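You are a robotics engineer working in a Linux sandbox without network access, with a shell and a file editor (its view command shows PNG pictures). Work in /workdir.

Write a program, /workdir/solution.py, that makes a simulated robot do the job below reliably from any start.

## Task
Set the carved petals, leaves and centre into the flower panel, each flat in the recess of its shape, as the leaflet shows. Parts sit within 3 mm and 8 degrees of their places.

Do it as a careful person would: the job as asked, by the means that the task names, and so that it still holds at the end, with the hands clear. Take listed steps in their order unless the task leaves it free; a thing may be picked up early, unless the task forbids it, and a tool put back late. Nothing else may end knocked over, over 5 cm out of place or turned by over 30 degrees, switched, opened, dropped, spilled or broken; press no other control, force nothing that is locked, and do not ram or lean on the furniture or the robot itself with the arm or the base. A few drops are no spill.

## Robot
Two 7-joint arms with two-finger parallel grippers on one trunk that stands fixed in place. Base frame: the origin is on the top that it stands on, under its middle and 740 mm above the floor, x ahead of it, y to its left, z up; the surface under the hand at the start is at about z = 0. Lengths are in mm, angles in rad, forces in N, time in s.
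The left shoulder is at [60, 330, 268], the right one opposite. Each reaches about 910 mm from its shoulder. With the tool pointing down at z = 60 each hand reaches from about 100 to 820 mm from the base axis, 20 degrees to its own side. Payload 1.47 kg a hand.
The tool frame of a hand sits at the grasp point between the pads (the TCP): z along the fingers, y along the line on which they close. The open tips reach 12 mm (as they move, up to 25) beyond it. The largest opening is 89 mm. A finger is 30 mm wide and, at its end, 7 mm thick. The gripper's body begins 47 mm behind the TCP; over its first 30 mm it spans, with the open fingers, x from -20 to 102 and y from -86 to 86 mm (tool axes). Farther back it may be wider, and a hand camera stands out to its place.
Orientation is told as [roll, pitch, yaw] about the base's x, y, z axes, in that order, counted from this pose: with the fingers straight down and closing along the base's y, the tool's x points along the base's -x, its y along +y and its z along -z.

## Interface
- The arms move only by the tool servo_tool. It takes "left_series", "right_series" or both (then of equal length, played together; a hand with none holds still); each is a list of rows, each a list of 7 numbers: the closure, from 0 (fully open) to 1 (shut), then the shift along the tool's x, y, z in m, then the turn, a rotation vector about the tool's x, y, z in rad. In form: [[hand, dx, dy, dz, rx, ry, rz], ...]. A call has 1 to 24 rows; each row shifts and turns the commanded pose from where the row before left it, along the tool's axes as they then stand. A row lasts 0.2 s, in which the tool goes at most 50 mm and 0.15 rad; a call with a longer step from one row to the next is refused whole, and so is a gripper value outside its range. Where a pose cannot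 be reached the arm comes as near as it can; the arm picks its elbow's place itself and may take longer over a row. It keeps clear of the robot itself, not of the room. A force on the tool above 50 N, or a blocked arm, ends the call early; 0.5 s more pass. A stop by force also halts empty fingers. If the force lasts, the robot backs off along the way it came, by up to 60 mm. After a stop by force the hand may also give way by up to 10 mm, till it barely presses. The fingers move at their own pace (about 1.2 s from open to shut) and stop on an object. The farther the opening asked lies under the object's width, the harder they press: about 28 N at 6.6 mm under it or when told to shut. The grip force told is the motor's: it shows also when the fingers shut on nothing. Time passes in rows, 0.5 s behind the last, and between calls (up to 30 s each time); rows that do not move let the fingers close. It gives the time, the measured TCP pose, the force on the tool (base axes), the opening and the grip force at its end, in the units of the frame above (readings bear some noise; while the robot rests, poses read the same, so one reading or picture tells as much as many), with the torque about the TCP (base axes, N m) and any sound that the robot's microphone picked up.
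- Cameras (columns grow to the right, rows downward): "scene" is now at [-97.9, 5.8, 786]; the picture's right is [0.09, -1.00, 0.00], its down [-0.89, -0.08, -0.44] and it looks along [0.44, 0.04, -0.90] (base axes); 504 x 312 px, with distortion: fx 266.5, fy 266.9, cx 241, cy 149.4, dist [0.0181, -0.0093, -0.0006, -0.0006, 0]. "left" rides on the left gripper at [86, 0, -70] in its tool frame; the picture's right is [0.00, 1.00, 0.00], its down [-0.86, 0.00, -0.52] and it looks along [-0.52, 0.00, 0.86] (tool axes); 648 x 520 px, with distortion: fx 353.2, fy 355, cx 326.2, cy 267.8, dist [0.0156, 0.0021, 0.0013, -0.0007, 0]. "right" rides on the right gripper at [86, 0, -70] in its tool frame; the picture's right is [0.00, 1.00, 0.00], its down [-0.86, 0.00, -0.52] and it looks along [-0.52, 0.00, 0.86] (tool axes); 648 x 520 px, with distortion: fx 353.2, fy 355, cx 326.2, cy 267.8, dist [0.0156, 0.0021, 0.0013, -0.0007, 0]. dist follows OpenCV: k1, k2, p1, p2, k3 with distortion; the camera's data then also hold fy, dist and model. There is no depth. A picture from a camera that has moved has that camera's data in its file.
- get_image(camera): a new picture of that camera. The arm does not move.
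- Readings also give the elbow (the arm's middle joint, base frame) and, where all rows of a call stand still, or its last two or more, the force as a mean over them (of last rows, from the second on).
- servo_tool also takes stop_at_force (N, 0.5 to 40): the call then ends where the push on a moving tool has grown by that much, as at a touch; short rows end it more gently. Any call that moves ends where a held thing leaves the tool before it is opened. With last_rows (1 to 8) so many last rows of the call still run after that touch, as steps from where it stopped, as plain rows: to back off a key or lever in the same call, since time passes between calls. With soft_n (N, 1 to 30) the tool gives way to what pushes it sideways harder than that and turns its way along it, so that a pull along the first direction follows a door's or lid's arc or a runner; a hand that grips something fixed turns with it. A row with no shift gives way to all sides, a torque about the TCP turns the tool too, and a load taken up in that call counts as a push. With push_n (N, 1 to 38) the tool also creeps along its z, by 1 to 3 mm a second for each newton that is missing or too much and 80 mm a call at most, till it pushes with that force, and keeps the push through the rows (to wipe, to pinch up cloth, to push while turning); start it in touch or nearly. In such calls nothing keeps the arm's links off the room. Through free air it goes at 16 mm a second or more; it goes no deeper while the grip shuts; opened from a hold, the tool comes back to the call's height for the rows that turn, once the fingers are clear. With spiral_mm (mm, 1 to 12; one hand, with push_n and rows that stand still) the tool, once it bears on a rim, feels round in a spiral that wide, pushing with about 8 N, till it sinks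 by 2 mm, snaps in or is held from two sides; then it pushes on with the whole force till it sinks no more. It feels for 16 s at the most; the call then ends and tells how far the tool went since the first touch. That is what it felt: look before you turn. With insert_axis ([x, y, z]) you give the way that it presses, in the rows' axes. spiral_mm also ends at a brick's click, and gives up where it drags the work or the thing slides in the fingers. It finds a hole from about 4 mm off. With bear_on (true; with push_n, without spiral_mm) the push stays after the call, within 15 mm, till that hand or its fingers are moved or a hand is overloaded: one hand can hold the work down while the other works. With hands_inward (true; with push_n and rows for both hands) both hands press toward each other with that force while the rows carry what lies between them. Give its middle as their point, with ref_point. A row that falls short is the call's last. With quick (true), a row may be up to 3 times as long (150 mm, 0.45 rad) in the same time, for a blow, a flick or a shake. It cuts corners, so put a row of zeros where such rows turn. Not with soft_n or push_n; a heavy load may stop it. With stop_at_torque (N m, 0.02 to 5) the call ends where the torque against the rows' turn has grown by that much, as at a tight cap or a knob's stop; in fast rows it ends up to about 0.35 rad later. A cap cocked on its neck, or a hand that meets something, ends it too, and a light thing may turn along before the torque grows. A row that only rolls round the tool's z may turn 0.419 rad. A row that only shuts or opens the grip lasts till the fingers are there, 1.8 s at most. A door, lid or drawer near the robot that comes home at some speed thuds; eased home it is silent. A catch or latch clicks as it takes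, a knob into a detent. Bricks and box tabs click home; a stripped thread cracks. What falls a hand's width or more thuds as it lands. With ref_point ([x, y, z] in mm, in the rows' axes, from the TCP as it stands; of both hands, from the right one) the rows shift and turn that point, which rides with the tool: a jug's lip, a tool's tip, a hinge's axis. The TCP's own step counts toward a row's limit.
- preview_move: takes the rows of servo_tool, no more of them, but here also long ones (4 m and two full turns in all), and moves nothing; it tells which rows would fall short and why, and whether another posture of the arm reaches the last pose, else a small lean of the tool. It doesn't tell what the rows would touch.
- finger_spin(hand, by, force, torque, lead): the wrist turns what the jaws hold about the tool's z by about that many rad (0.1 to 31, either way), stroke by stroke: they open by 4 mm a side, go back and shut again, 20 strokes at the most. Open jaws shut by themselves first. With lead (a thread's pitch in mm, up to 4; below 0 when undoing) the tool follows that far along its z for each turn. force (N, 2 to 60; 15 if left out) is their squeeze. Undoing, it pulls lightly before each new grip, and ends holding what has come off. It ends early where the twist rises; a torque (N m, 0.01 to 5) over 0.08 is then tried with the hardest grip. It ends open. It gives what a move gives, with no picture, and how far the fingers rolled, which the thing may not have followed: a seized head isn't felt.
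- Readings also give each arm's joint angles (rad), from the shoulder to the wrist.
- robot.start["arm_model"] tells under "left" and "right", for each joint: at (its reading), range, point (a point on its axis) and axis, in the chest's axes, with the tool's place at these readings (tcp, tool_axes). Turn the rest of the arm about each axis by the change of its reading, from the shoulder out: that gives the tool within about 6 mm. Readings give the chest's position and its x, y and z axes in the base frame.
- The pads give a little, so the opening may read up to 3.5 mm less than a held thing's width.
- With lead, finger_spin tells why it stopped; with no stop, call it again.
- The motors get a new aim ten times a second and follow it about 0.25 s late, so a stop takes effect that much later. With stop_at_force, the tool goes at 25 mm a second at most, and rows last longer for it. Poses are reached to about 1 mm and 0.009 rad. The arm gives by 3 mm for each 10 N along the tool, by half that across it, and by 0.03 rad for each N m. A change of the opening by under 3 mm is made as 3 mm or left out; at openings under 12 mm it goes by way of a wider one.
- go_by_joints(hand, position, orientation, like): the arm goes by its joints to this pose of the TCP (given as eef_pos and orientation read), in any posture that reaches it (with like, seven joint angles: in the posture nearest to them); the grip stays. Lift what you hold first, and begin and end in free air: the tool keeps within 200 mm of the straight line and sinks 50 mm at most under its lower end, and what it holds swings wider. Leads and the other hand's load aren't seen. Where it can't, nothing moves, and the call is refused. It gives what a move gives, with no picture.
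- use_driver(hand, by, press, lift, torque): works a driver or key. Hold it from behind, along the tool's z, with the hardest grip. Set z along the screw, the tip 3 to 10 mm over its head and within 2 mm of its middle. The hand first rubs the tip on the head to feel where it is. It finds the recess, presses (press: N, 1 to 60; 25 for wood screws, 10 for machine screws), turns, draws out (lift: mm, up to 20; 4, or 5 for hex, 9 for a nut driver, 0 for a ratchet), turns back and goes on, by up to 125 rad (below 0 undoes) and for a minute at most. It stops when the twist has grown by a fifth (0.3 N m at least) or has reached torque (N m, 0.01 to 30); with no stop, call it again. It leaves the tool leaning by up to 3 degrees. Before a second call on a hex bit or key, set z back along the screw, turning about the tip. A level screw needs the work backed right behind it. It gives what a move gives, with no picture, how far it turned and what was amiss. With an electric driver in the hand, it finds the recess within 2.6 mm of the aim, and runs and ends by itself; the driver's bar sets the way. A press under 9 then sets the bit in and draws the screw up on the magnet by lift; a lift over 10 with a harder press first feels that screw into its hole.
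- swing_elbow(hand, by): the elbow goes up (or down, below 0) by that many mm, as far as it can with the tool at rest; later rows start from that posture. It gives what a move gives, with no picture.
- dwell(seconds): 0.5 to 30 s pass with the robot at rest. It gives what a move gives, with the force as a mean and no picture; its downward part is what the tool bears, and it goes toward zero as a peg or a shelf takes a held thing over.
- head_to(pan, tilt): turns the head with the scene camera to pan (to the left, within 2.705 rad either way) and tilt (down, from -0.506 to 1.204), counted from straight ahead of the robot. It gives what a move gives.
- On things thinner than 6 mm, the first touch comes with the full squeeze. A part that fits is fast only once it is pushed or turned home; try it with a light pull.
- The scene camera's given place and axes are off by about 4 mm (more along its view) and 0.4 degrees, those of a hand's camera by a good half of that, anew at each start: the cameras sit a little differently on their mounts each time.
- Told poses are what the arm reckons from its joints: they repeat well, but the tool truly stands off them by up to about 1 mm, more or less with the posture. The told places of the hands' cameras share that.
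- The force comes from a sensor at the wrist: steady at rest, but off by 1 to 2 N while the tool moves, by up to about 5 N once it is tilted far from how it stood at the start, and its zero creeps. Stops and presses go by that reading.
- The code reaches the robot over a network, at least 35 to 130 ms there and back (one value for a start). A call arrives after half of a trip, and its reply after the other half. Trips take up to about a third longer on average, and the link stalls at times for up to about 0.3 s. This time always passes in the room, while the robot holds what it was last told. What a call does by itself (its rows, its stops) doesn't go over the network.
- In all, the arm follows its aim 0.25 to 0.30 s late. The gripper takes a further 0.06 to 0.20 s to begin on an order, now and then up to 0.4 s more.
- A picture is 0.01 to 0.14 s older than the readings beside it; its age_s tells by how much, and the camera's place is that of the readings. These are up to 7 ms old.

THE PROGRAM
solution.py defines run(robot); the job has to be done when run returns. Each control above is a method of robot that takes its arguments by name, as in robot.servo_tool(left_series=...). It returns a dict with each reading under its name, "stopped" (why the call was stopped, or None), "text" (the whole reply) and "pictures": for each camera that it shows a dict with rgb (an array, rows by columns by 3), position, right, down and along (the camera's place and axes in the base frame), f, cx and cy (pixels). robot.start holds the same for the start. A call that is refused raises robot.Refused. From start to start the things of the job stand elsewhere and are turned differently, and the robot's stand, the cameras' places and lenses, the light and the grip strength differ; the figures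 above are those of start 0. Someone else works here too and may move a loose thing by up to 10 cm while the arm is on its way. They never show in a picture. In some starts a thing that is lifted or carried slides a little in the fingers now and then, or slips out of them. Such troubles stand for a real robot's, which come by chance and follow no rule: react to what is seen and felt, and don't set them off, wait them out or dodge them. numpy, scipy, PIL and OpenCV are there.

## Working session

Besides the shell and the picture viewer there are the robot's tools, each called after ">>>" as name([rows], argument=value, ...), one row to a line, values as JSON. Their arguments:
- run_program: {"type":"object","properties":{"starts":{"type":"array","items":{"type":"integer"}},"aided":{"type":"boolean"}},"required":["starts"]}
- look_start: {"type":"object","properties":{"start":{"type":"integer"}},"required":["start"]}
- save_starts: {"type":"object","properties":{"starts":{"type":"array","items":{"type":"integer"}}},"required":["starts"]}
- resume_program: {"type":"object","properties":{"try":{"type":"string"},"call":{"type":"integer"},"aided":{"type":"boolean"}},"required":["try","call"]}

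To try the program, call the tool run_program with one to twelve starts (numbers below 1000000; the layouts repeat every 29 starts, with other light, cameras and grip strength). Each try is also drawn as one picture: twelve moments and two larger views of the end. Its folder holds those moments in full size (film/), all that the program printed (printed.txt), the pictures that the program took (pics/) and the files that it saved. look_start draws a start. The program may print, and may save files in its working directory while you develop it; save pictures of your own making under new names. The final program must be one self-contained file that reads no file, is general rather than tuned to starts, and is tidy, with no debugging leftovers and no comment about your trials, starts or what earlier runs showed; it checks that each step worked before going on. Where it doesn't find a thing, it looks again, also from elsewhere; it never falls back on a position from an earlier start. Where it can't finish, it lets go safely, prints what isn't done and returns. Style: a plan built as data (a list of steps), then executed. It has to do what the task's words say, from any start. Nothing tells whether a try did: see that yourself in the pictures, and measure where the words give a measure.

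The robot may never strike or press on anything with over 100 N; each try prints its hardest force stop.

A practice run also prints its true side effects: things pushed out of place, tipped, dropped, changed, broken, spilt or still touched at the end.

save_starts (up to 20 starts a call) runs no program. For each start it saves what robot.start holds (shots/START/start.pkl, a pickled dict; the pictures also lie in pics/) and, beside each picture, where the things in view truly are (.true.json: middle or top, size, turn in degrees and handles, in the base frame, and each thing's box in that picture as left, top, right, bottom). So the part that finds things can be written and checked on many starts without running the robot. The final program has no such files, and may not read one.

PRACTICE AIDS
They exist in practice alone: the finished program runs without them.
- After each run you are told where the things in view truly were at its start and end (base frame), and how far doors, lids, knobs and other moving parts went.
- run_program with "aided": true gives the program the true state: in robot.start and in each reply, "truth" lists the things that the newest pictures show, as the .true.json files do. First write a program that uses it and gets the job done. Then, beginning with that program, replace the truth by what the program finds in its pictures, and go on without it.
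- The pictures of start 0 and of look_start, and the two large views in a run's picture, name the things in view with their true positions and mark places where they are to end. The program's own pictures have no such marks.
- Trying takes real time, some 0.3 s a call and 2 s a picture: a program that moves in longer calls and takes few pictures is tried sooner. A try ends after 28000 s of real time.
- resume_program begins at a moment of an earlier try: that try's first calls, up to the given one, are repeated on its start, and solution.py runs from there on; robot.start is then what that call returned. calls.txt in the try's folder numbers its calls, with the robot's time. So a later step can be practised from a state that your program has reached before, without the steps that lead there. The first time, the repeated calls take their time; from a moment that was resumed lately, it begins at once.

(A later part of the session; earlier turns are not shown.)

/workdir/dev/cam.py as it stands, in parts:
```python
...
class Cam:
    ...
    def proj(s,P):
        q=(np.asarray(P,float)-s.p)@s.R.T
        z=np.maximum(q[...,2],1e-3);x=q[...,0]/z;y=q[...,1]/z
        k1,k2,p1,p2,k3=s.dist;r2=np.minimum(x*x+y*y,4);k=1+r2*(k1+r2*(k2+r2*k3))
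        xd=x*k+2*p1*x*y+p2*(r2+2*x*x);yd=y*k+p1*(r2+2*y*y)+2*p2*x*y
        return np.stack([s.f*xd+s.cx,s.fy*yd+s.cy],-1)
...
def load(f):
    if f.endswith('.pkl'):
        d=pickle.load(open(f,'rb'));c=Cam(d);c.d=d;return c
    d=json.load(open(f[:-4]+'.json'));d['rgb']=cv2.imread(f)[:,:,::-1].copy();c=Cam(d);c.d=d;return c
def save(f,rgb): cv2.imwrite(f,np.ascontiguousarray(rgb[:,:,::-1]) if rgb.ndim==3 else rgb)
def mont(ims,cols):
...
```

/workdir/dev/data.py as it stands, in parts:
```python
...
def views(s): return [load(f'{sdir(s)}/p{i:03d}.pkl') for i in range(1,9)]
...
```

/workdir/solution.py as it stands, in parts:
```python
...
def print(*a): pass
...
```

View /workdir/dev/o.png

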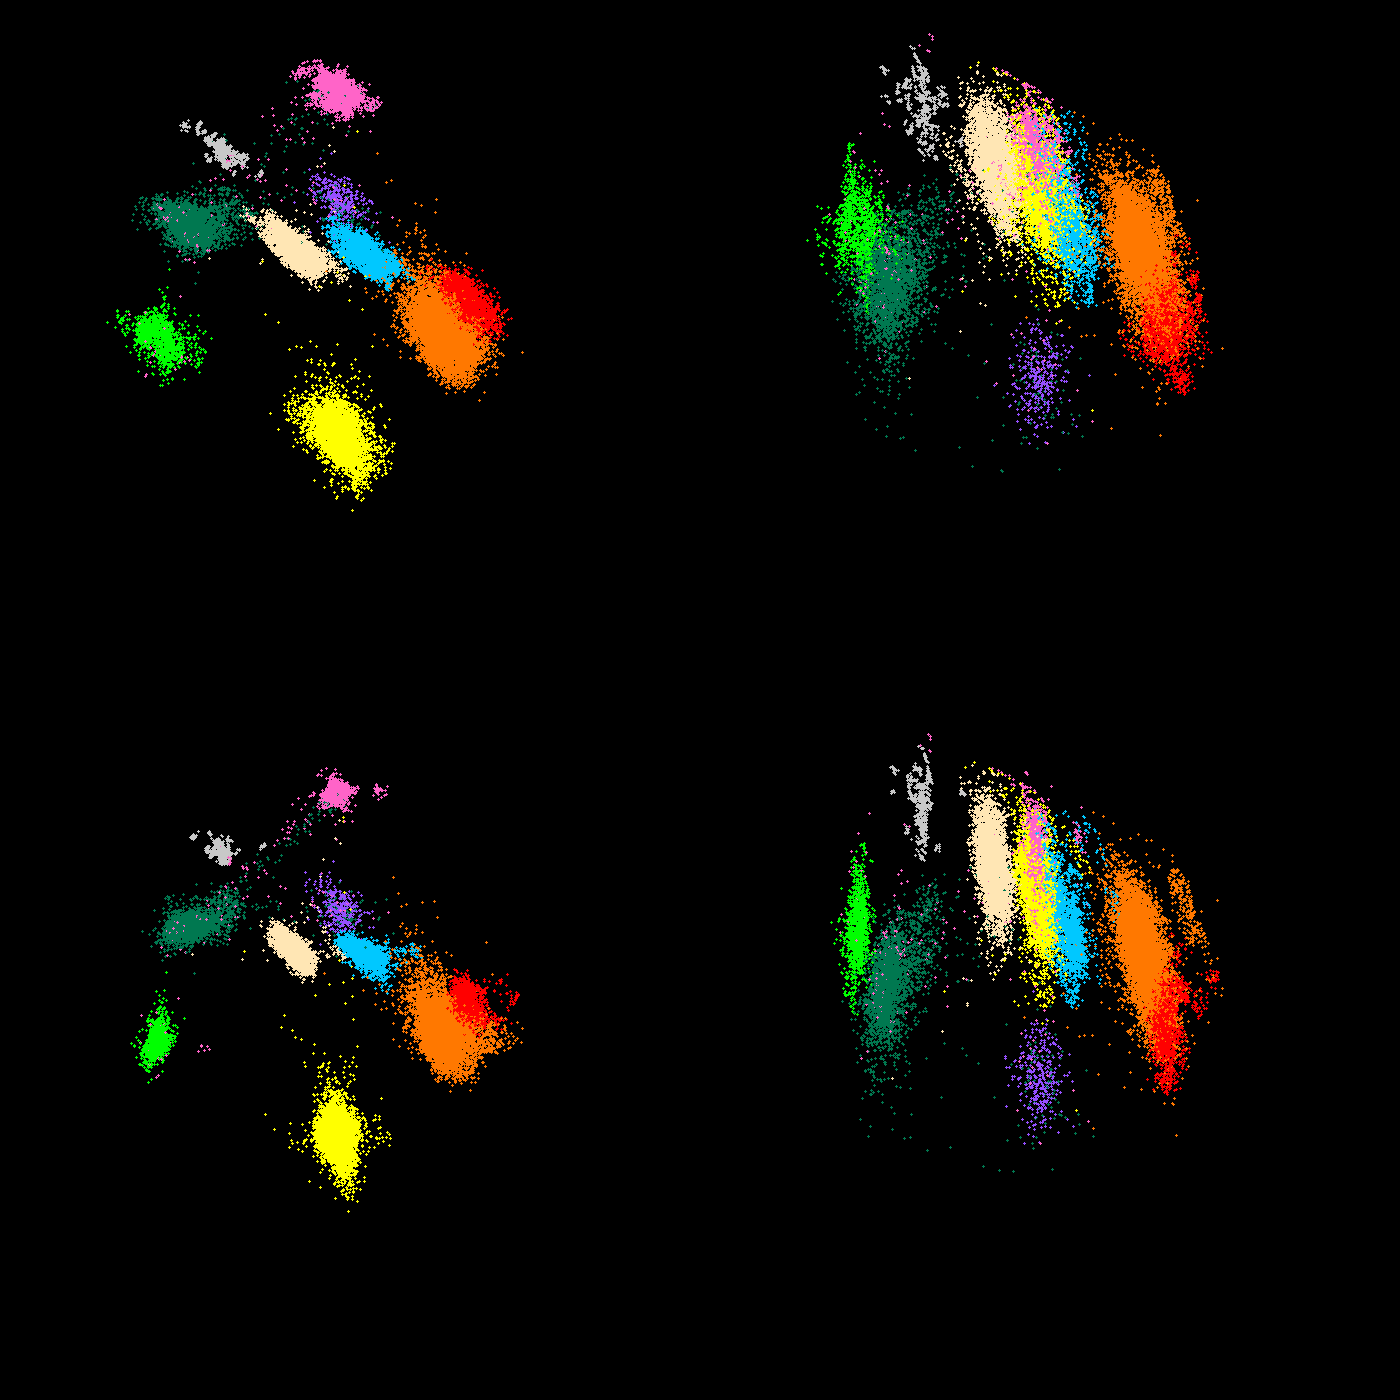

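```bash
cd /workdir; ls; ls dev; cat dev/cam.py; cat dev/lib1.py; cat dev/data.py
```

```text
dev
pics
runs
shots
solution.py
start0
a1.py
a2.py
a3.py
a4.py
a5.py
a6.py
c1.py
c2.py
cam.py
colours.pkl
data.py
lib0.py
lib1.py
mont.py
o.png
ov.py
scenes0.png
scenes1.png
survey_exp.py
tr.py
tr2.py
truth.pkl
import numpy as np, cv2, pickle, json
class Cam:
    def __init__(s,d):
        s.rgb=d['rgb']; s.p=np.array(d['position'],float)
        R=np.array([d['right'],d['down'],d['along']],float)
        u,_,vt=np.linalg.svd(R); s.R=u@vt
        s.f=d['f'];s.fy=d.get('fy',d['f']);s.cx=d['cx'];s.cy=d['cy'];s.dist=np.array(d.get('dist',[0]*5),float)
        s.K=np.array([[s.f,0,s.cx],[0,s.fy,s.cy],[0,0,1]])
    def proj(s,P):
        q=(np.asarray(P,float)-s.p)@s.R.T
        z=np.maximum(q[...,2],1e-3);x=q[...,0]/z;y=q[...,1]/z
        k1,k2,p1,p2,k3=s.dist;r2=np.minimum(x*x+y*y,4);k=1+r2*(k1+r2*(k2+r2*k3))
        xd=x*k+2*p1*x*y+p2*(r2+2*x*x);yd=y*k+p1*(r2+2*y*y)+2*p2*x*y
        return np.stack([s.f*xd+s.cx,s.fy*yd+s.cy],-1)
    def ray(s,uv):
        uv=np.asarray(uv,float)
        n=cv2.undistortPoints(uv.reshape(-1,1,2),s.K,s.dist).reshape(-1,2)
        return (np.c_[n,np.ones(len(n))]@s.R).reshape(uv.shape[:-1]+(3,))
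    def back(s,uv,z):
        d=s.ray(uv);t=(z-s.p[2])/d[...,2]
        return s.p+d*t[...,None]
    def rect(s,x0,x1,y0,y1,z,res):
        X,Y=np.meshgrid(np.arange(x0,x1,res),np.arange(y0,y1,res),indexing='ij')
        uv=s.proj(np.stack([X,Y,np.full_like(X,z,dtype=float)],-1)).astype(np.float32)
        return cv2.remap(s.rgb,uv[...,0],uv[...,1],cv2.INTER_CUBIC)
def load(f):
    if f.endswith('.pkl'):
        d=pickle.load(open(f,'rb'));c=Cam(d);c.d=d;return c
    d=json.load(open(f[:-4]+'.json'));d['rgb']=cv2.imread(f)[:,:,::-1].copy();c=Cam(d);c.d=d;return c
def save(f,rgb): cv2.imwrite(f,np.ascontiguousarray(rgb[:,:,::-1]) if rgb.ndim==3 else rgb)
def mont(ims,cols):
    h=max(i.shape[0] for i in ims);w=max(i.shape[1] for i in ims)
    rows=(len(ims)+cols-1)//cols
    M=np.zeros((rows*h,cols*w,3),np.uint8)
    for i,im in enumerate(ims):
        if im.ndim==2: im=np.dstack([im]*3)
        M[i//cols*h:i//cols*h+im.shape[0],i%cols*w:i%cols*w+im.shape[1]]=im
    return M
import numpy as np, pickle, time
from scipy.spatial.transform import Rotation as Rot
np.set_printoptions(precision=2,suppress=True,linewidth=200)
R0=np.diag([-1.,1,-1])
def rot_of(rpy): return Rot.from_euler('xyz',rpy).as_matrix()@R0
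def pose(r,h): return np.array(r[h+'_eef_pos'],float),rot_of(r[h+'_orientation'])
def rows_to(p,R,p1,R1,g,step=45,turn=0.14):
    rv=Rot.from_matrix(R.T@R1).as_rotvec()
    n=int(max(1,np.ceil(np.linalg.norm(p1-p)/step),np.ceil(np.linalg.norm(rv)/turn)))
    rows=[];d=(p1-p)/n;dR=Rot.from_rotvec(rv/n).as_matrix()
    for i in range(n):
        rows.append([g,*(R.T@d/1000),*(rv/n)]);R=R@dR
    return [[float(x) for x in r] for r in rows]
def ext(w): return np.interp(w,[0,18,26.7,36,44.8,62,88.8],[24.6,25.6,25.4,24.6,23.7,20.5,12.3])
class B:
    def __init__(s,robot):
        s.robot=robot;s.r=robot.start;s.g={'left':0,'right':0};s.n=0;s.c={h:pose(s.r,h) for h in s.g}
    def go(s,h,p1,rpy,w=None,step=45,hold=0,tag='',**k):
        if w is not None: s.g[h]=1-w/88.8
        p,R=s.c[h];p1=np.array(p1,float)
        R1=rot_of(rpy) if np.shape(rpy)==(3,) else rpy
        rows=rows_to(p,R,p1,R1,s.g[h],step)+[[s.g[h],0,0,0,0,0,0]]*hold
        s.c[h]=(p1,R1)
        for i in range(0,len(rows),24):
            s.r=s.robot.servo_tool(**{h+'_series':rows[i:i+24]},**k)
            if s.r['stopped']:
                d=(p1-p)/np.linalg.norm(p1-p);s.c[h]=(p+d*((pose(s.r,h)[0]-p)@d),R1);break
        m,Rm=pose(s.r,h)
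        print(tag,h[0],p1,'err',m-p1,Rot.from_matrix(Rm@R1.T).as_rotvec()*1000,'F',s.r[h+'_force'],'w',s.r[h+'_gripper_width'],s.r[h+'_grasp_force'],'t',s.r['clock'],(s.r['stopped'] or '')[:60])
        return s.r
    def grip(s,h,w):
        s.g[h]=1-w/88.8
        s.r=s.robot.servo_tool(**{h+'_series':[[s.g[h],0,0,0,0,0,0]]})
        print('grip',w,s.r[h+'_gripper_width'],s.r[h+'_grasp_force'],s.r[h+'_eef_pos'],s.r[h+'_force'],s.r['clock'])
    def pic(s,h,name=None):
        r=s.robot.get_image(camera=h)
        s.n+=1
        d=dict(r['pictures'][h]);d['reading']={k:v for k,v in s.r.items() if k!='pictures'};d['truth']=r.get('truth')
        pickle.dump(d,open(f'{name or "p%03d"%s.n}.pkl','wb'))
        return r
import sys,glob,json,pickle; sys.path.insert(0,'/workdir/dev')
from cam import *
def sdir(s): return [d for d in glob.glob(f'/workdir/runs/0*_start{s}') if d.split('/')[-1][:3] in ('007','008','009','010')][0]
def views(s): return [load(f'{sdir(s)}/p{i:03d}.pkl') for i in range(1,9)]
KIND={'round petal':'round','long petal':'long','short petal':'short','carved leaf':'leaf','flower centre':'centre'}
def truth(s):
    T={}
    L=[]
    for v in views(s):
        t=v.d['truth']; L+=t or []
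    for k in (s,s+29):
        for f in glob.glob(f'/workdir/shots/{k}/pics/*.true.json'): L+=json.load(open(f))['things']
    for t in L: T[(t['name'],tuple(t['centre']))]=t
    return list(T.values())
if __name__=='__main__':
    import collections
    TT={s:truth(s) for s in range(29)}
    pickle.dump(TT,open('/workdir/dev/truth.pkl','wb'))
    other=collections.defaultdict(set)
    for s,T in TT.items():
        print(s,sum(t['name'] in KIND for t in T),end='; ')
        for t in T:
            if t['name'] not in KIND: other[t['name']].add((tuple(t['centre']),tuple(t['size']),t['yaw']))
    for k,v in other.items(): print('\n',k,sorted(v)[:9])
    ims=[]
    for s in (0,5,11,18,26,12):
        acc=np.zeros((425,900,3));W=np.zeros((425,900))
        for i,c in enumerate(views(s)):
            X,Y=np.meshgrid(np.arange(-50,800,2.),np.arange(-900,900,2.),indexing='ij');P=np.stack([X,Y,0*X],-1)
            uv=c.proj(P);ok=(uv[...,0]>0)&(uv[...,0]<647)&(uv[...,1]>0)&(uv[...,1]<519)&~((uv[...,1]>315)&(abs(uv[...,0]-326)>125))
            w=ok/(np.hypot(X-c.p[0],Y-c.p[1])+20)
            im=c.rect(-50,800,-900,900,0,2.);m=w>W;acc[m]=im[m];W[m]=w[m]
        im=np.clip(acc*1.3,0,255).astype(np.uint8)
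        for x in range(0,800,100): cv2.putText(im,str(x),(0,(x+50)//2),0,.4,(255,255,0))
        for y in range(-800,900,200): cv2.putText(im,str(y),((y+900)//2,10),0,.4,(255,255,0))
        ims.append(im)
    save('/workdir/dev/o.png',mont(ims,2))
```

```bash
cd /workdir; cat dev/a5.py; cat dev/survey_exp.py; cat dev/c1.py; ls runs | head -50
```

```text
import sys; sys.path.insert(0,'dev')
from cam import *
from scipy.optimize import least_squares
from scipy.spatial.transform import Rotation as Rot
from scipy.ndimage import map_coordinates
import copy
C=[load(f'runs/004_start0/p{i:03d}.pkl') for i in (1,3,4,5,6,7,8)]
def chroma(rgb):
    y=cv2.cvtColor(rgb.astype(np.float32),cv2.COLOR_RGB2YCrCb)
    Y=cv2.GaussianBlur(y[...,0],(0,0),1.2);cr=cv2.GaussianBlur(y[...,1]-.5,(0,0),.6);cb=cv2.GaussianBlur(y[...,2]-.5,(0,0),.6)
    return (-cr+.5*cb)/(Y+3)
def petal(L,W,a,b,n=30):
    s=(1-np.cos(np.linspace(0,np.pi,n+1)))/2; s=0.5*s+0.5*np.linspace(0,1,n+1)**2
    w=np.sin(np.pi*s**a).clip(0)**b*W/2
    P=np.c_[(s-.5)*L,w]
    return np.r_[P[::-1],(P*[1,-1])[1:-1]]
def petal2(L,W,a,b,n=30):
    s=(1-np.cos(np.linspace(0,np.pi,n+1)))/2; s=0.5*s+0.5*np.linspace(0,1,n+1)**2
    w=s**a*(1-s)**b; m=a/(a+b); w=w/(m**a*(1-m)**b)*W/2
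    P=np.c_[(s-.5)*L,w]
    return np.r_[P[::-1],(P*[1,-1])[1:-1]]
def drop(L,W,r,n=44):
    R=W/2;D=L-R-r;al=np.arccos((r-R)/D)
    a=np.linspace(0,al,13);b=np.linspace(al,np.pi,5)
    A=np.c_[L/2-R+R*np.cos(a),R*np.sin(a)];Bq=np.c_[-L/2+r+r*np.cos(b),r*np.sin(b)]
    M=A[-1]+(Bq[0]-A[-1])*np.linspace(0,1,5)[1:-1,None]
    P=np.r_[A,M,Bq]
    return np.r_[P,(P*[1,-1])[-2:0:-1]]
def circ(D): a=np.arange(40)*np.pi/20; return np.c_[np.cos(a),np.sin(a)]*D/2
names=dict(px=274.5,py=0,pa=0,d=5,D=33.8,rL=27,rW=23.5,rr=5,rR=33.5,lL=58,lW=33,la=.5,lb=.85,lR=71.5,sL=43,sW=33,sa=.5,sb=.85,sR=64,fL=70,fW=36,fa=.5,fb=.85,fx=-8,fy=134,fang=1.92,c0=0,c1=0,c2=0,c3=0,c4=0,c5=0)
for i in range(len(C)):
    for k in 'xyz': names[f't{k}{i}']=0
K=list(names);x0=np.array([names[k] for k in K],float)
def R2(a): return np.array([[np.cos(a),-np.sin(a)],[np.sin(a),np.cos(a)]])
def model(v):
    out=[('c',circ(v['D']),0)]
    for k in range(8):
        a=np.pi/8+k*np.pi/4;out.append(('r',(drop(v['rL'],v['rW'],v['rr'])+[v['rR'],0])@R2(a).T,a))
    for k in range(4):
        a=k*np.pi/2;out.append(('s',(petal2(v['sL'],v['sW'],v['sa'],v['sb'])+[v['sR'],0])@R2(a).T,a))
        a+=np.pi/4;out.append(('l',(petal2(v['lL'],v['lW'],v['la'],v['lb'])+[v['lR'],0])@R2(a).T,a))
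    for k in range(2):
        out.append(('f',(petal2(v['fL'],v['fW'],v['fa'],v['fb'])@R2(v['fang']).T+[v['fx'],v['fy']])@R2(k*np.pi).T,v['fang']+k*np.pi))
    P=[];N=[];T=[]
    for t,p,a in out:
        p=p@R2(v['pa']).T+[v['px'],v['py']];d=np.roll(p,-1,0)-np.roll(p,1,0);n=np.c_[d[:,1],-d[:,0]];n/=np.linalg.norm(n,axis=1)[:,None]
        P.append(p);N.append(n);T+=[(t,j) for j in range(len(p))]
    return np.concatenate(P),np.concatenate(N),T
def cam(i,v):
    c=copy.copy(C[i]);c.p=c.p+c.R.T@np.array([v['c0'],v['c1'],v['c2']])+[v[f'tx{i}'],v[f'ty{i}'],v[f'tz{i}']];c.R=Rot.from_rotvec(np.array([v['c3'],v['c4'],v['c5']])/1000).as_matrix()@c.R;return c
def pts(c,v,P,N):
    far=((P-c.p[:2])*N).sum(1)>0
    return np.c_[P,np.where(far,18-v['d'],18)]
def measure(v,w):
    P,N,T=model(v);obs=[]
    for i in range(len(C)):
        c=cam(i,v);X=pts(c,v,P,N);u=c.proj(X);t3=np.c_[-N[:,1],N[:,0],0*N[:,0]];t=c.proj(X+t3*.1)-u;t/=np.linalg.norm(t,axis=1)[:,None];n=np.c_[t[:,1],-t[:,0]]
        n*=np.sign(((c.proj(X+np.c_[N,0*N[:,0]]*.1)-u)*n).sum(1))[:,None]
        f=c.rgb.astype(float);F=chroma(c.rgb)*100
        s=np.arange(-w,w+.01,.25);q=u[:,None]+n[:,None]*s[None,:,None]
        pr=map_coordinates(F,[q[...,1],q[...,0]],order=1,mode='nearest');g=pr[:,:-4]-pr[:,4:];k=g.argmax(1);gm=g.max(1)
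        ok=(k>0)&(k<g.shape[1]-1)&(u[:,0]>5)&(u[:,0]<640)&(u[:,1]>5)&(u[:,1]<515)&(gm>3)&~((u[:,1]>330)&(abs(u[:,0]-326)>125))
        wt=np.maximum(g-gm[:,None]*.6,0)*(abs(np.arange(g.shape[1])[None]-k[:,None])<7);off=(wt*s[2:-2]).sum(1)/np.maximum(wt.sum(1),1e-9)
        obs.append((ok,u+n*off[:,None],n))
    return obs
def res(x,obs,full=False):
    v=dict(zip(K,x));P,N,T=model(v);r=[];det=[]
    for i,(ok,u,n) in enumerate(obs):
        c=cam(i,v);X=pts(c,v,P,N);e=((c.proj(X)-u)*n).sum(1);r.append(e[ok]);det.append(np.where(ok,e*np.linalg.norm(X-c.p,axis=1)/353,np.nan))
    if full: return np.array(det),T
    r.append([v[k]/.4 for k in K if k[0]=='t']);r.append([v[f'c{j}']/3 for j in range(6)])
    return np.concatenate(r)
x=x0
for w in (7,5,4,3,3):
    obs=measure(dict(zip(K,x)),w);s=least_squares(res,x,args=(obs,),loss='soft_l1',f_scale=.3,x_scale='jac',max_nfev=12);x=s.x
    print(w,np.median(abs(s.fun)),len(s.fun))
print({k:round(float(a),3) for k,a in zip(K,x)})
det,T=res(x,obs,True)
for t in 'crslf':
    n=max(j for a,j in T if a==t)+1
    print(t,' '.join('%.2f'%np.nanmedian(det[:,[i for i,a in enumerate(T) if a==(t,j)]]) for j in range(0,n,2)))

v=dict(zip(K,x));ims=[]
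P,N,T=model(v)
for i in (2,3,4,6):
    c=cam(i,v);X=pts(c,v,P,N);u=c.proj(X);ok,m,n=obs[i];e=((u-m)*n).sum(1)
    im=cv2.resize(c.rgb,None,fx=2,fy=2,interpolation=cv2.INTER_CUBIC)
    for a,b,ee,o in zip(u,n,e,ok):
        if o: cv2.line(im,tuple(((a*2+.5)*16).astype(int)),tuple((((a-b*ee*5)*2+.5)*16).astype(int)),(0,255,255),1,cv2.LINE_AA,4)
    print(i,np.median(abs(e[ok])))
    ims.append(im[150:850,250:1050])
save('dev/o.png',mont(ims,2))
import numpy as np, pickle, time
from scipy.spatial.transform import Rotation as Rot
np.set_printoptions(precision=2,suppress=True,linewidth=200)
R0=np.diag([-1.,1,-1])
def rot_of(rpy): return Rot.from_euler('xyz',rpy).as_matrix()@R0
def pose(r,h): return np.array(r[h+'_eef_pos'],float),rot_of(r[h+'_orientation'])
def rows_to(p,R,p1,R1,g,step=45,turn=0.14):
    rv=Rot.from_matrix(R.T@R1).as_rotvec()
    n=int(max(1,np.ceil(np.linalg.norm(p1-p)/step),np.ceil(np.linalg.norm(rv)/turn)))
    rows=[];d=(p1-p)/n;dR=Rot.from_rotvec(rv/n).as_matrix()
    for i in range(n):
        rows.append([g,*(R.T@d/1000),*(rv/n)]);R=R@dR
    return [[float(x) for x in r] for r in rows]
def ext(w): return np.interp(w,[0,18,26.7,36,44.8,62,88.8],[24.6,25.6,25.4,24.6,23.7,20.5,12.3])
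class B:
    def __init__(s,robot):
        s.robot=robot;s.r=robot.start;s.g={'left':0,'right':0};s.n=0;s.c={h:pose(s.r,h) for h in s.g}
    def go(s,h,p1,rpy,w=None,step=45,hold=0,tag='',**k):
        if w is not None: s.g[h]=1-w/88.8
        p,R=s.c[h];p1=np.array(p1,float)
        R1=rot_of(rpy) if np.shape(rpy)==(3,) else rpy
        rows=rows_to(p,R,p1,R1,s.g[h],step)+[[s.g[h],0,0,0,0,0,0]]*hold
        s.c[h]=(p1,R1)
        for i in range(0,len(rows),24):
            s.r=s.robot.servo_tool(**{h+'_series':rows[i:i+24]},**k)
            if s.r['stopped']:
                d=(p1-p)/np.linalg.norm(p1-p);s.c[h]=(p+d*((pose(s.r,h)[0]-p)@d),R1);break
        m,Rm=pose(s.r,h)
        print(tag,h[0],p1,'err',m-p1,Rot.from_matrix(Rm@R1.T).as_rotvec()*1000,'F',s.r[h+'_force'],'w',s.r[h+'_gripper_width'],s.r[h+'_grasp_force'],'t',s.r['clock'],(s.r['stopped'] or '')[:60])
        return s.r
    def grip(s,h,w):
        s.g[h]=1-w/88.8
        s.r=s.robot.servo_tool(**{h+'_series':[[s.g[h],0,0,0,0,0,0]]})
        print('grip',w,s.r[h+'_gripper_width'],s.r[h+'_grasp_force'],s.r[h+'_eef_pos'],s.r[h+'_force'],s.r['clock'])
    def pic(s,h,name=None):
        r=s.robot.get_image(camera=h)
        s.n+=1
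        d=dict(r['pictures'][h]);d['reading']={k:v for k,v in s.r.items() if k!='pictures'};d['truth']=r.get('truth')
        pickle.dump(d,open(f'{name or "p%03d"%s.n}.pkl','wb'))
        return r
def run(robot):
    b=B(robot)
    for h in ('left','right'):
        p=b.c[h][0]; b.go(h,[p[0],p[1],max(p[2],330)],[0,0,0])
    for h,s in (('left',1),('right',-1)):
        b.go(h,[450,s*400,330],[0,0,0]); b.pic(h)
    for h,s in (('left',1),('right',-1)):
        b.go(h,[350,s*450,320],[0,.545,0]); b.pic(h)
        b.go(h,[340,s*100,320],[0,.545,0]); b.pic(h)
        b.go(h,[400,s*60,330],[0,0,0]); b.pic(h)
        b.go(h,[330,s*480,330],[0,0,0])
from data import *
TT=pickle.load(open('/workdir/dev/truth.pkl','rb'))
def soft(rgb):
    y=cv2.cvtColor(rgb.astype(np.float32),cv2.COLOR_RGB2YCrCb)
    y[...,0]=cv2.GaussianBlur(y[...,0],(0,0),1.2); y[...,1:]=cv2.GaussianBlur(y[...,1:],(0,0),.6)
    return np.maximum(cv2.cvtColor(y,cv2.COLOR_YCrCb2RGB),0)+3
# rough panel pose by matching the red rectangle
def panel(V):
    acc=np.zeros((250,500))
    for c in (V[3],V[6]):
        c2=Cam(dict(c.d,rgb=soft(c.rgb)));im=c2.rect(50,550,-600,400,18,2.)+1e-3
        acc+=(np.log(im[...,0]/im[...,1])>.5)&(im[...,2]<im[...,1])
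    k=np.zeros((110,200),np.float32)-1;k[7:-7,7:-7]=1
    r=cv2.matchTemplate(acc.astype(np.float32),k,cv2.TM_CCORR);i,j=np.unravel_index(r.argmax(),r.shape)
    return np.array([50+(i+54.5)*2,-600+(j+99.5)*2])
rng=np.random.default_rng(0);S=[];PP={}
def samp(c,f,P):
    uv=c.proj(P);ok=(uv[:,0]>2)&(uv[:,0]<645)&(uv[:,1]>2)&(uv[:,1]<517)&~((uv[:,1]>315)&(abs(uv[:,0]-326)>110))
    uv=np.round(uv[ok]).astype(int);return f[uv[:,1],uv[:,0]]
for s in range(29):
    V=views(s);pp=panel(V);PP[s]=pp
    T=[t for t in TT[s] if t['name'] in KIND];C=np.array([t['centre'][:2] for t in T])
    def free(P): return P[np.linalg.norm(P[:,None,:2]-C[None],axis=2).min(1)>60]
    def box(x0,x1,y0,y1,z,n=300): return np.c_[rng.uniform(x0,x1,n)+pp[0],rng.uniform(y0,y1,n)+pp[1],np.full(n,z)]
    for i,c in enumerate(V):
        f=soft(c.rgb);h='l' if i in (0,2,3,4) else 'r'
        def add(k,P):
            x=samp(c,f,P)
            if len(x): S.append((s,h,i,k,x))
        for t in T:
            r=5 if t['name'][0] in 'r' else 9
            add(KIND[t['name']],np.array(t['centre'])+np.c_[rng.uniform(-r,r,(20,2)),np.full(20,4)])
        add('mat',free(np.r_[box(-100,190,235,370,0),box(-100,190,-370,-235,0)]))
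        P=np.r_[box(-100,300,400,480,0),box(-100,300,-460,-400,0)]; add('table',free(P))
        add('panel',np.r_[box(-88,-45,90,160,18,60),box(45,88,-160,-90,18,60)])
        add('floor',np.r_[box(-5,5,-5,5,12,10),box(-18,-5,120,140,12,20),box(5,18,-140,-120,12,20)])
        if i in(0,1): add('wall',np.r_[box(425,426,330,420,60,40),box(425,426,-420,-330,60,40)])
pickle.dump((S,PP),open('/workdir/dev/colours.pkl','wb'));print({s:tuple(p.astype(int).tolist()) for s,p in PP.items()})
002_start1
004_start0
005_start0
006_start0
007_start0
007_start1
007_start2
007_start3
008_start10
008_start11
008_start12
008_start13
008_start14
008_start15
008_start4
008_start5
008_start6
008_start7
008_start8
008_start9
009_start16
009_start17
009_start18
009_start19
009_start20
009_start21
009_start22
009_start23
009_start24
009_start25
009_start26
009_start27
010_start28
```

View /workdir/start0/pics/000_scene.png

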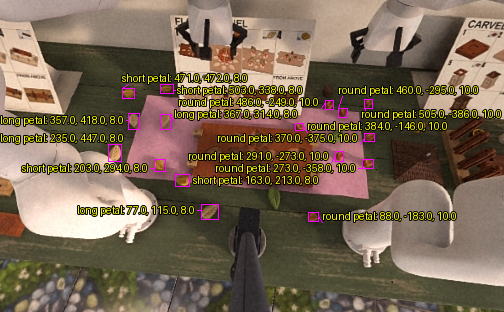

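```bash
cd /workdir/dev; python -c "
from data import *
V=views(11)
save('o.png',mont([v.rgb for v in V][:8],3))
"
```

```text
(no output)
```

View /workdir/dev/o.png

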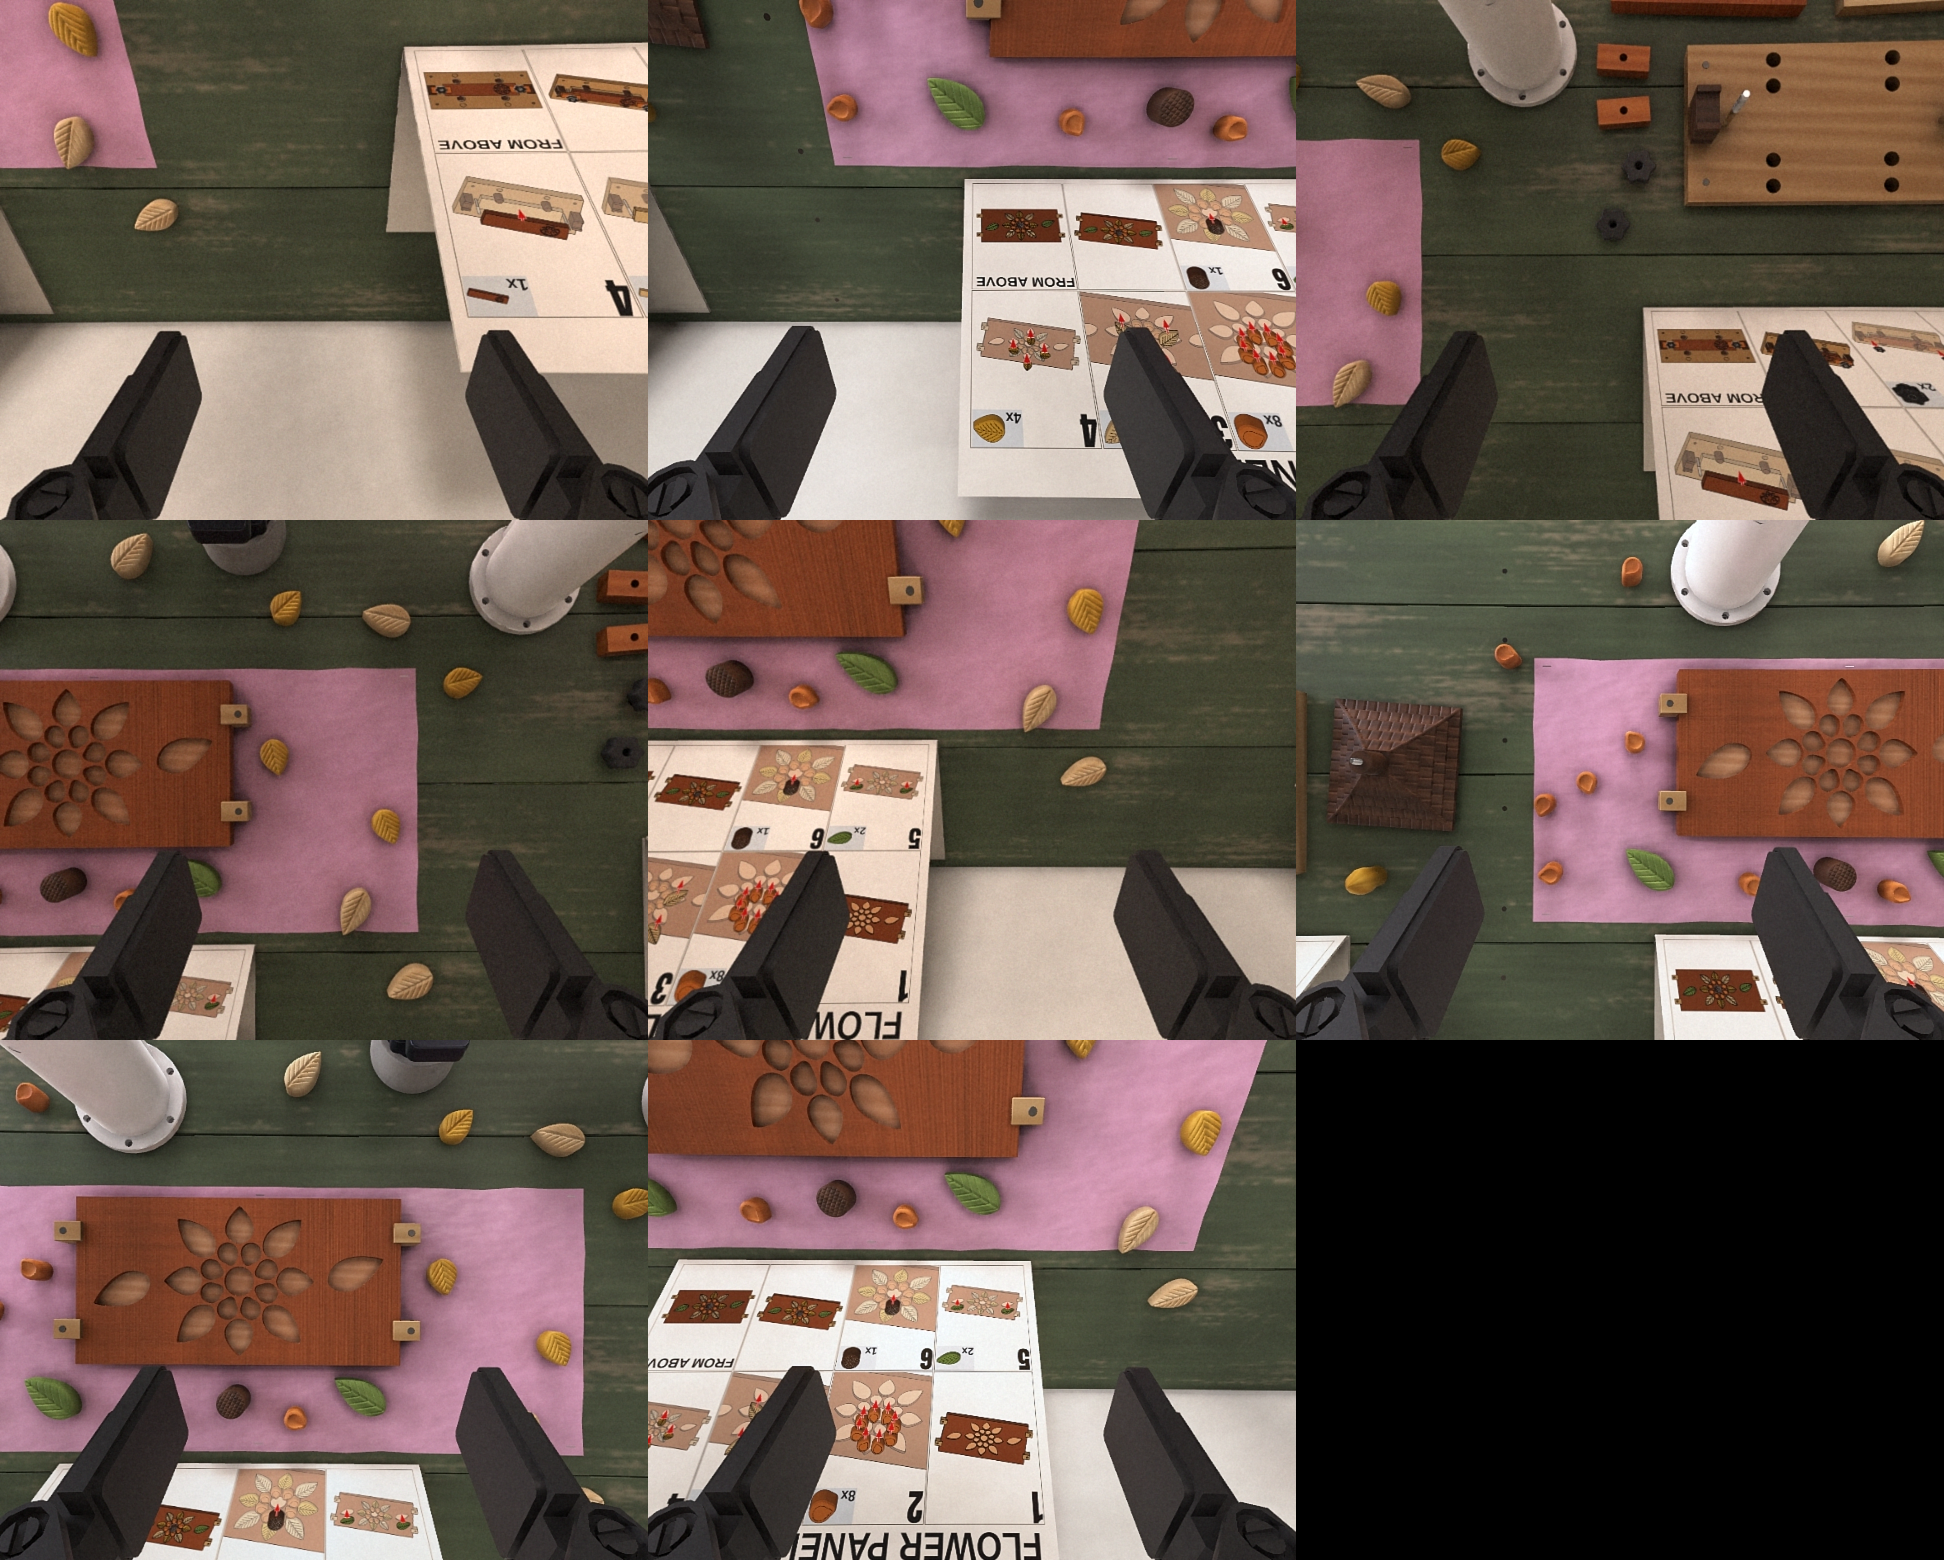

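```bash
cd /workdir/dev; cat > a7.py <<'E'
from cam import *
import glob
pos=dict(round=(291,-273),long=(367,314),short=(503,338),leaf=(360,-263),centre=(544,-245))
ims=[]
for k,p in pos.items():
    for f in sorted(glob.glob(f'../runs/005_start0/{k}?.pkl')):
        c=load(f);u=c.proj([*p,8]);d=np.linalg.norm(c.p-[*p,8]);r=int((45 if k in('long','leaf') else 30)*353/d)
        im=cv2.getRectSubPix(c.rgb,(2*r,2*r),tuple(u));ims.append(cv2.resize(im,(250,250),interpolation=cv2.INTER_CUBIC));print(f[-10:],(c.p-[*p,0]).round(),end=';')
save('o.png',np.clip(mont(ims,6)*1.2,0,255).astype(np.uint8))
E
python a7.py
```

```text
round0.pkl [  1.  -1. 154.];round1.pkl [-91.  -1. 113.];round2.pkl [-101.   -1.  102.];round3.pkl [-104.   20.   94.];round4.pkl [  1. 110.  62.];round5.pkl [  0.  90. 114.];round6.pkl [ -0.  -1. 154.];round7.pkl [95. 57. 62.];/long0.pkl [  0.   1. 154.];/long1.pkl [-90.   1. 115.];/long2.pkl [-77. -79.  65.];/long3.pkl [  -0. -109.   63.];/long4.pkl [ -1. -90. 116.];/long5.pkl [ -1.   1. 154.];short0.pkl [  1.   2. 154.];short1.pkl [-50. -76. 116.];short2.pkl [-60. -92.  63.];short3.pkl [-110.    0.   64.];/leaf0.pkl [ 10. -13. 153.];/leaf1.pkl [-81. -12. 114.];/leaf2.pkl [-100.  -13.   62.];entre0.pkl [-95.  -5.  62.];entre1.pkl [-74.  -5. 135.];
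```

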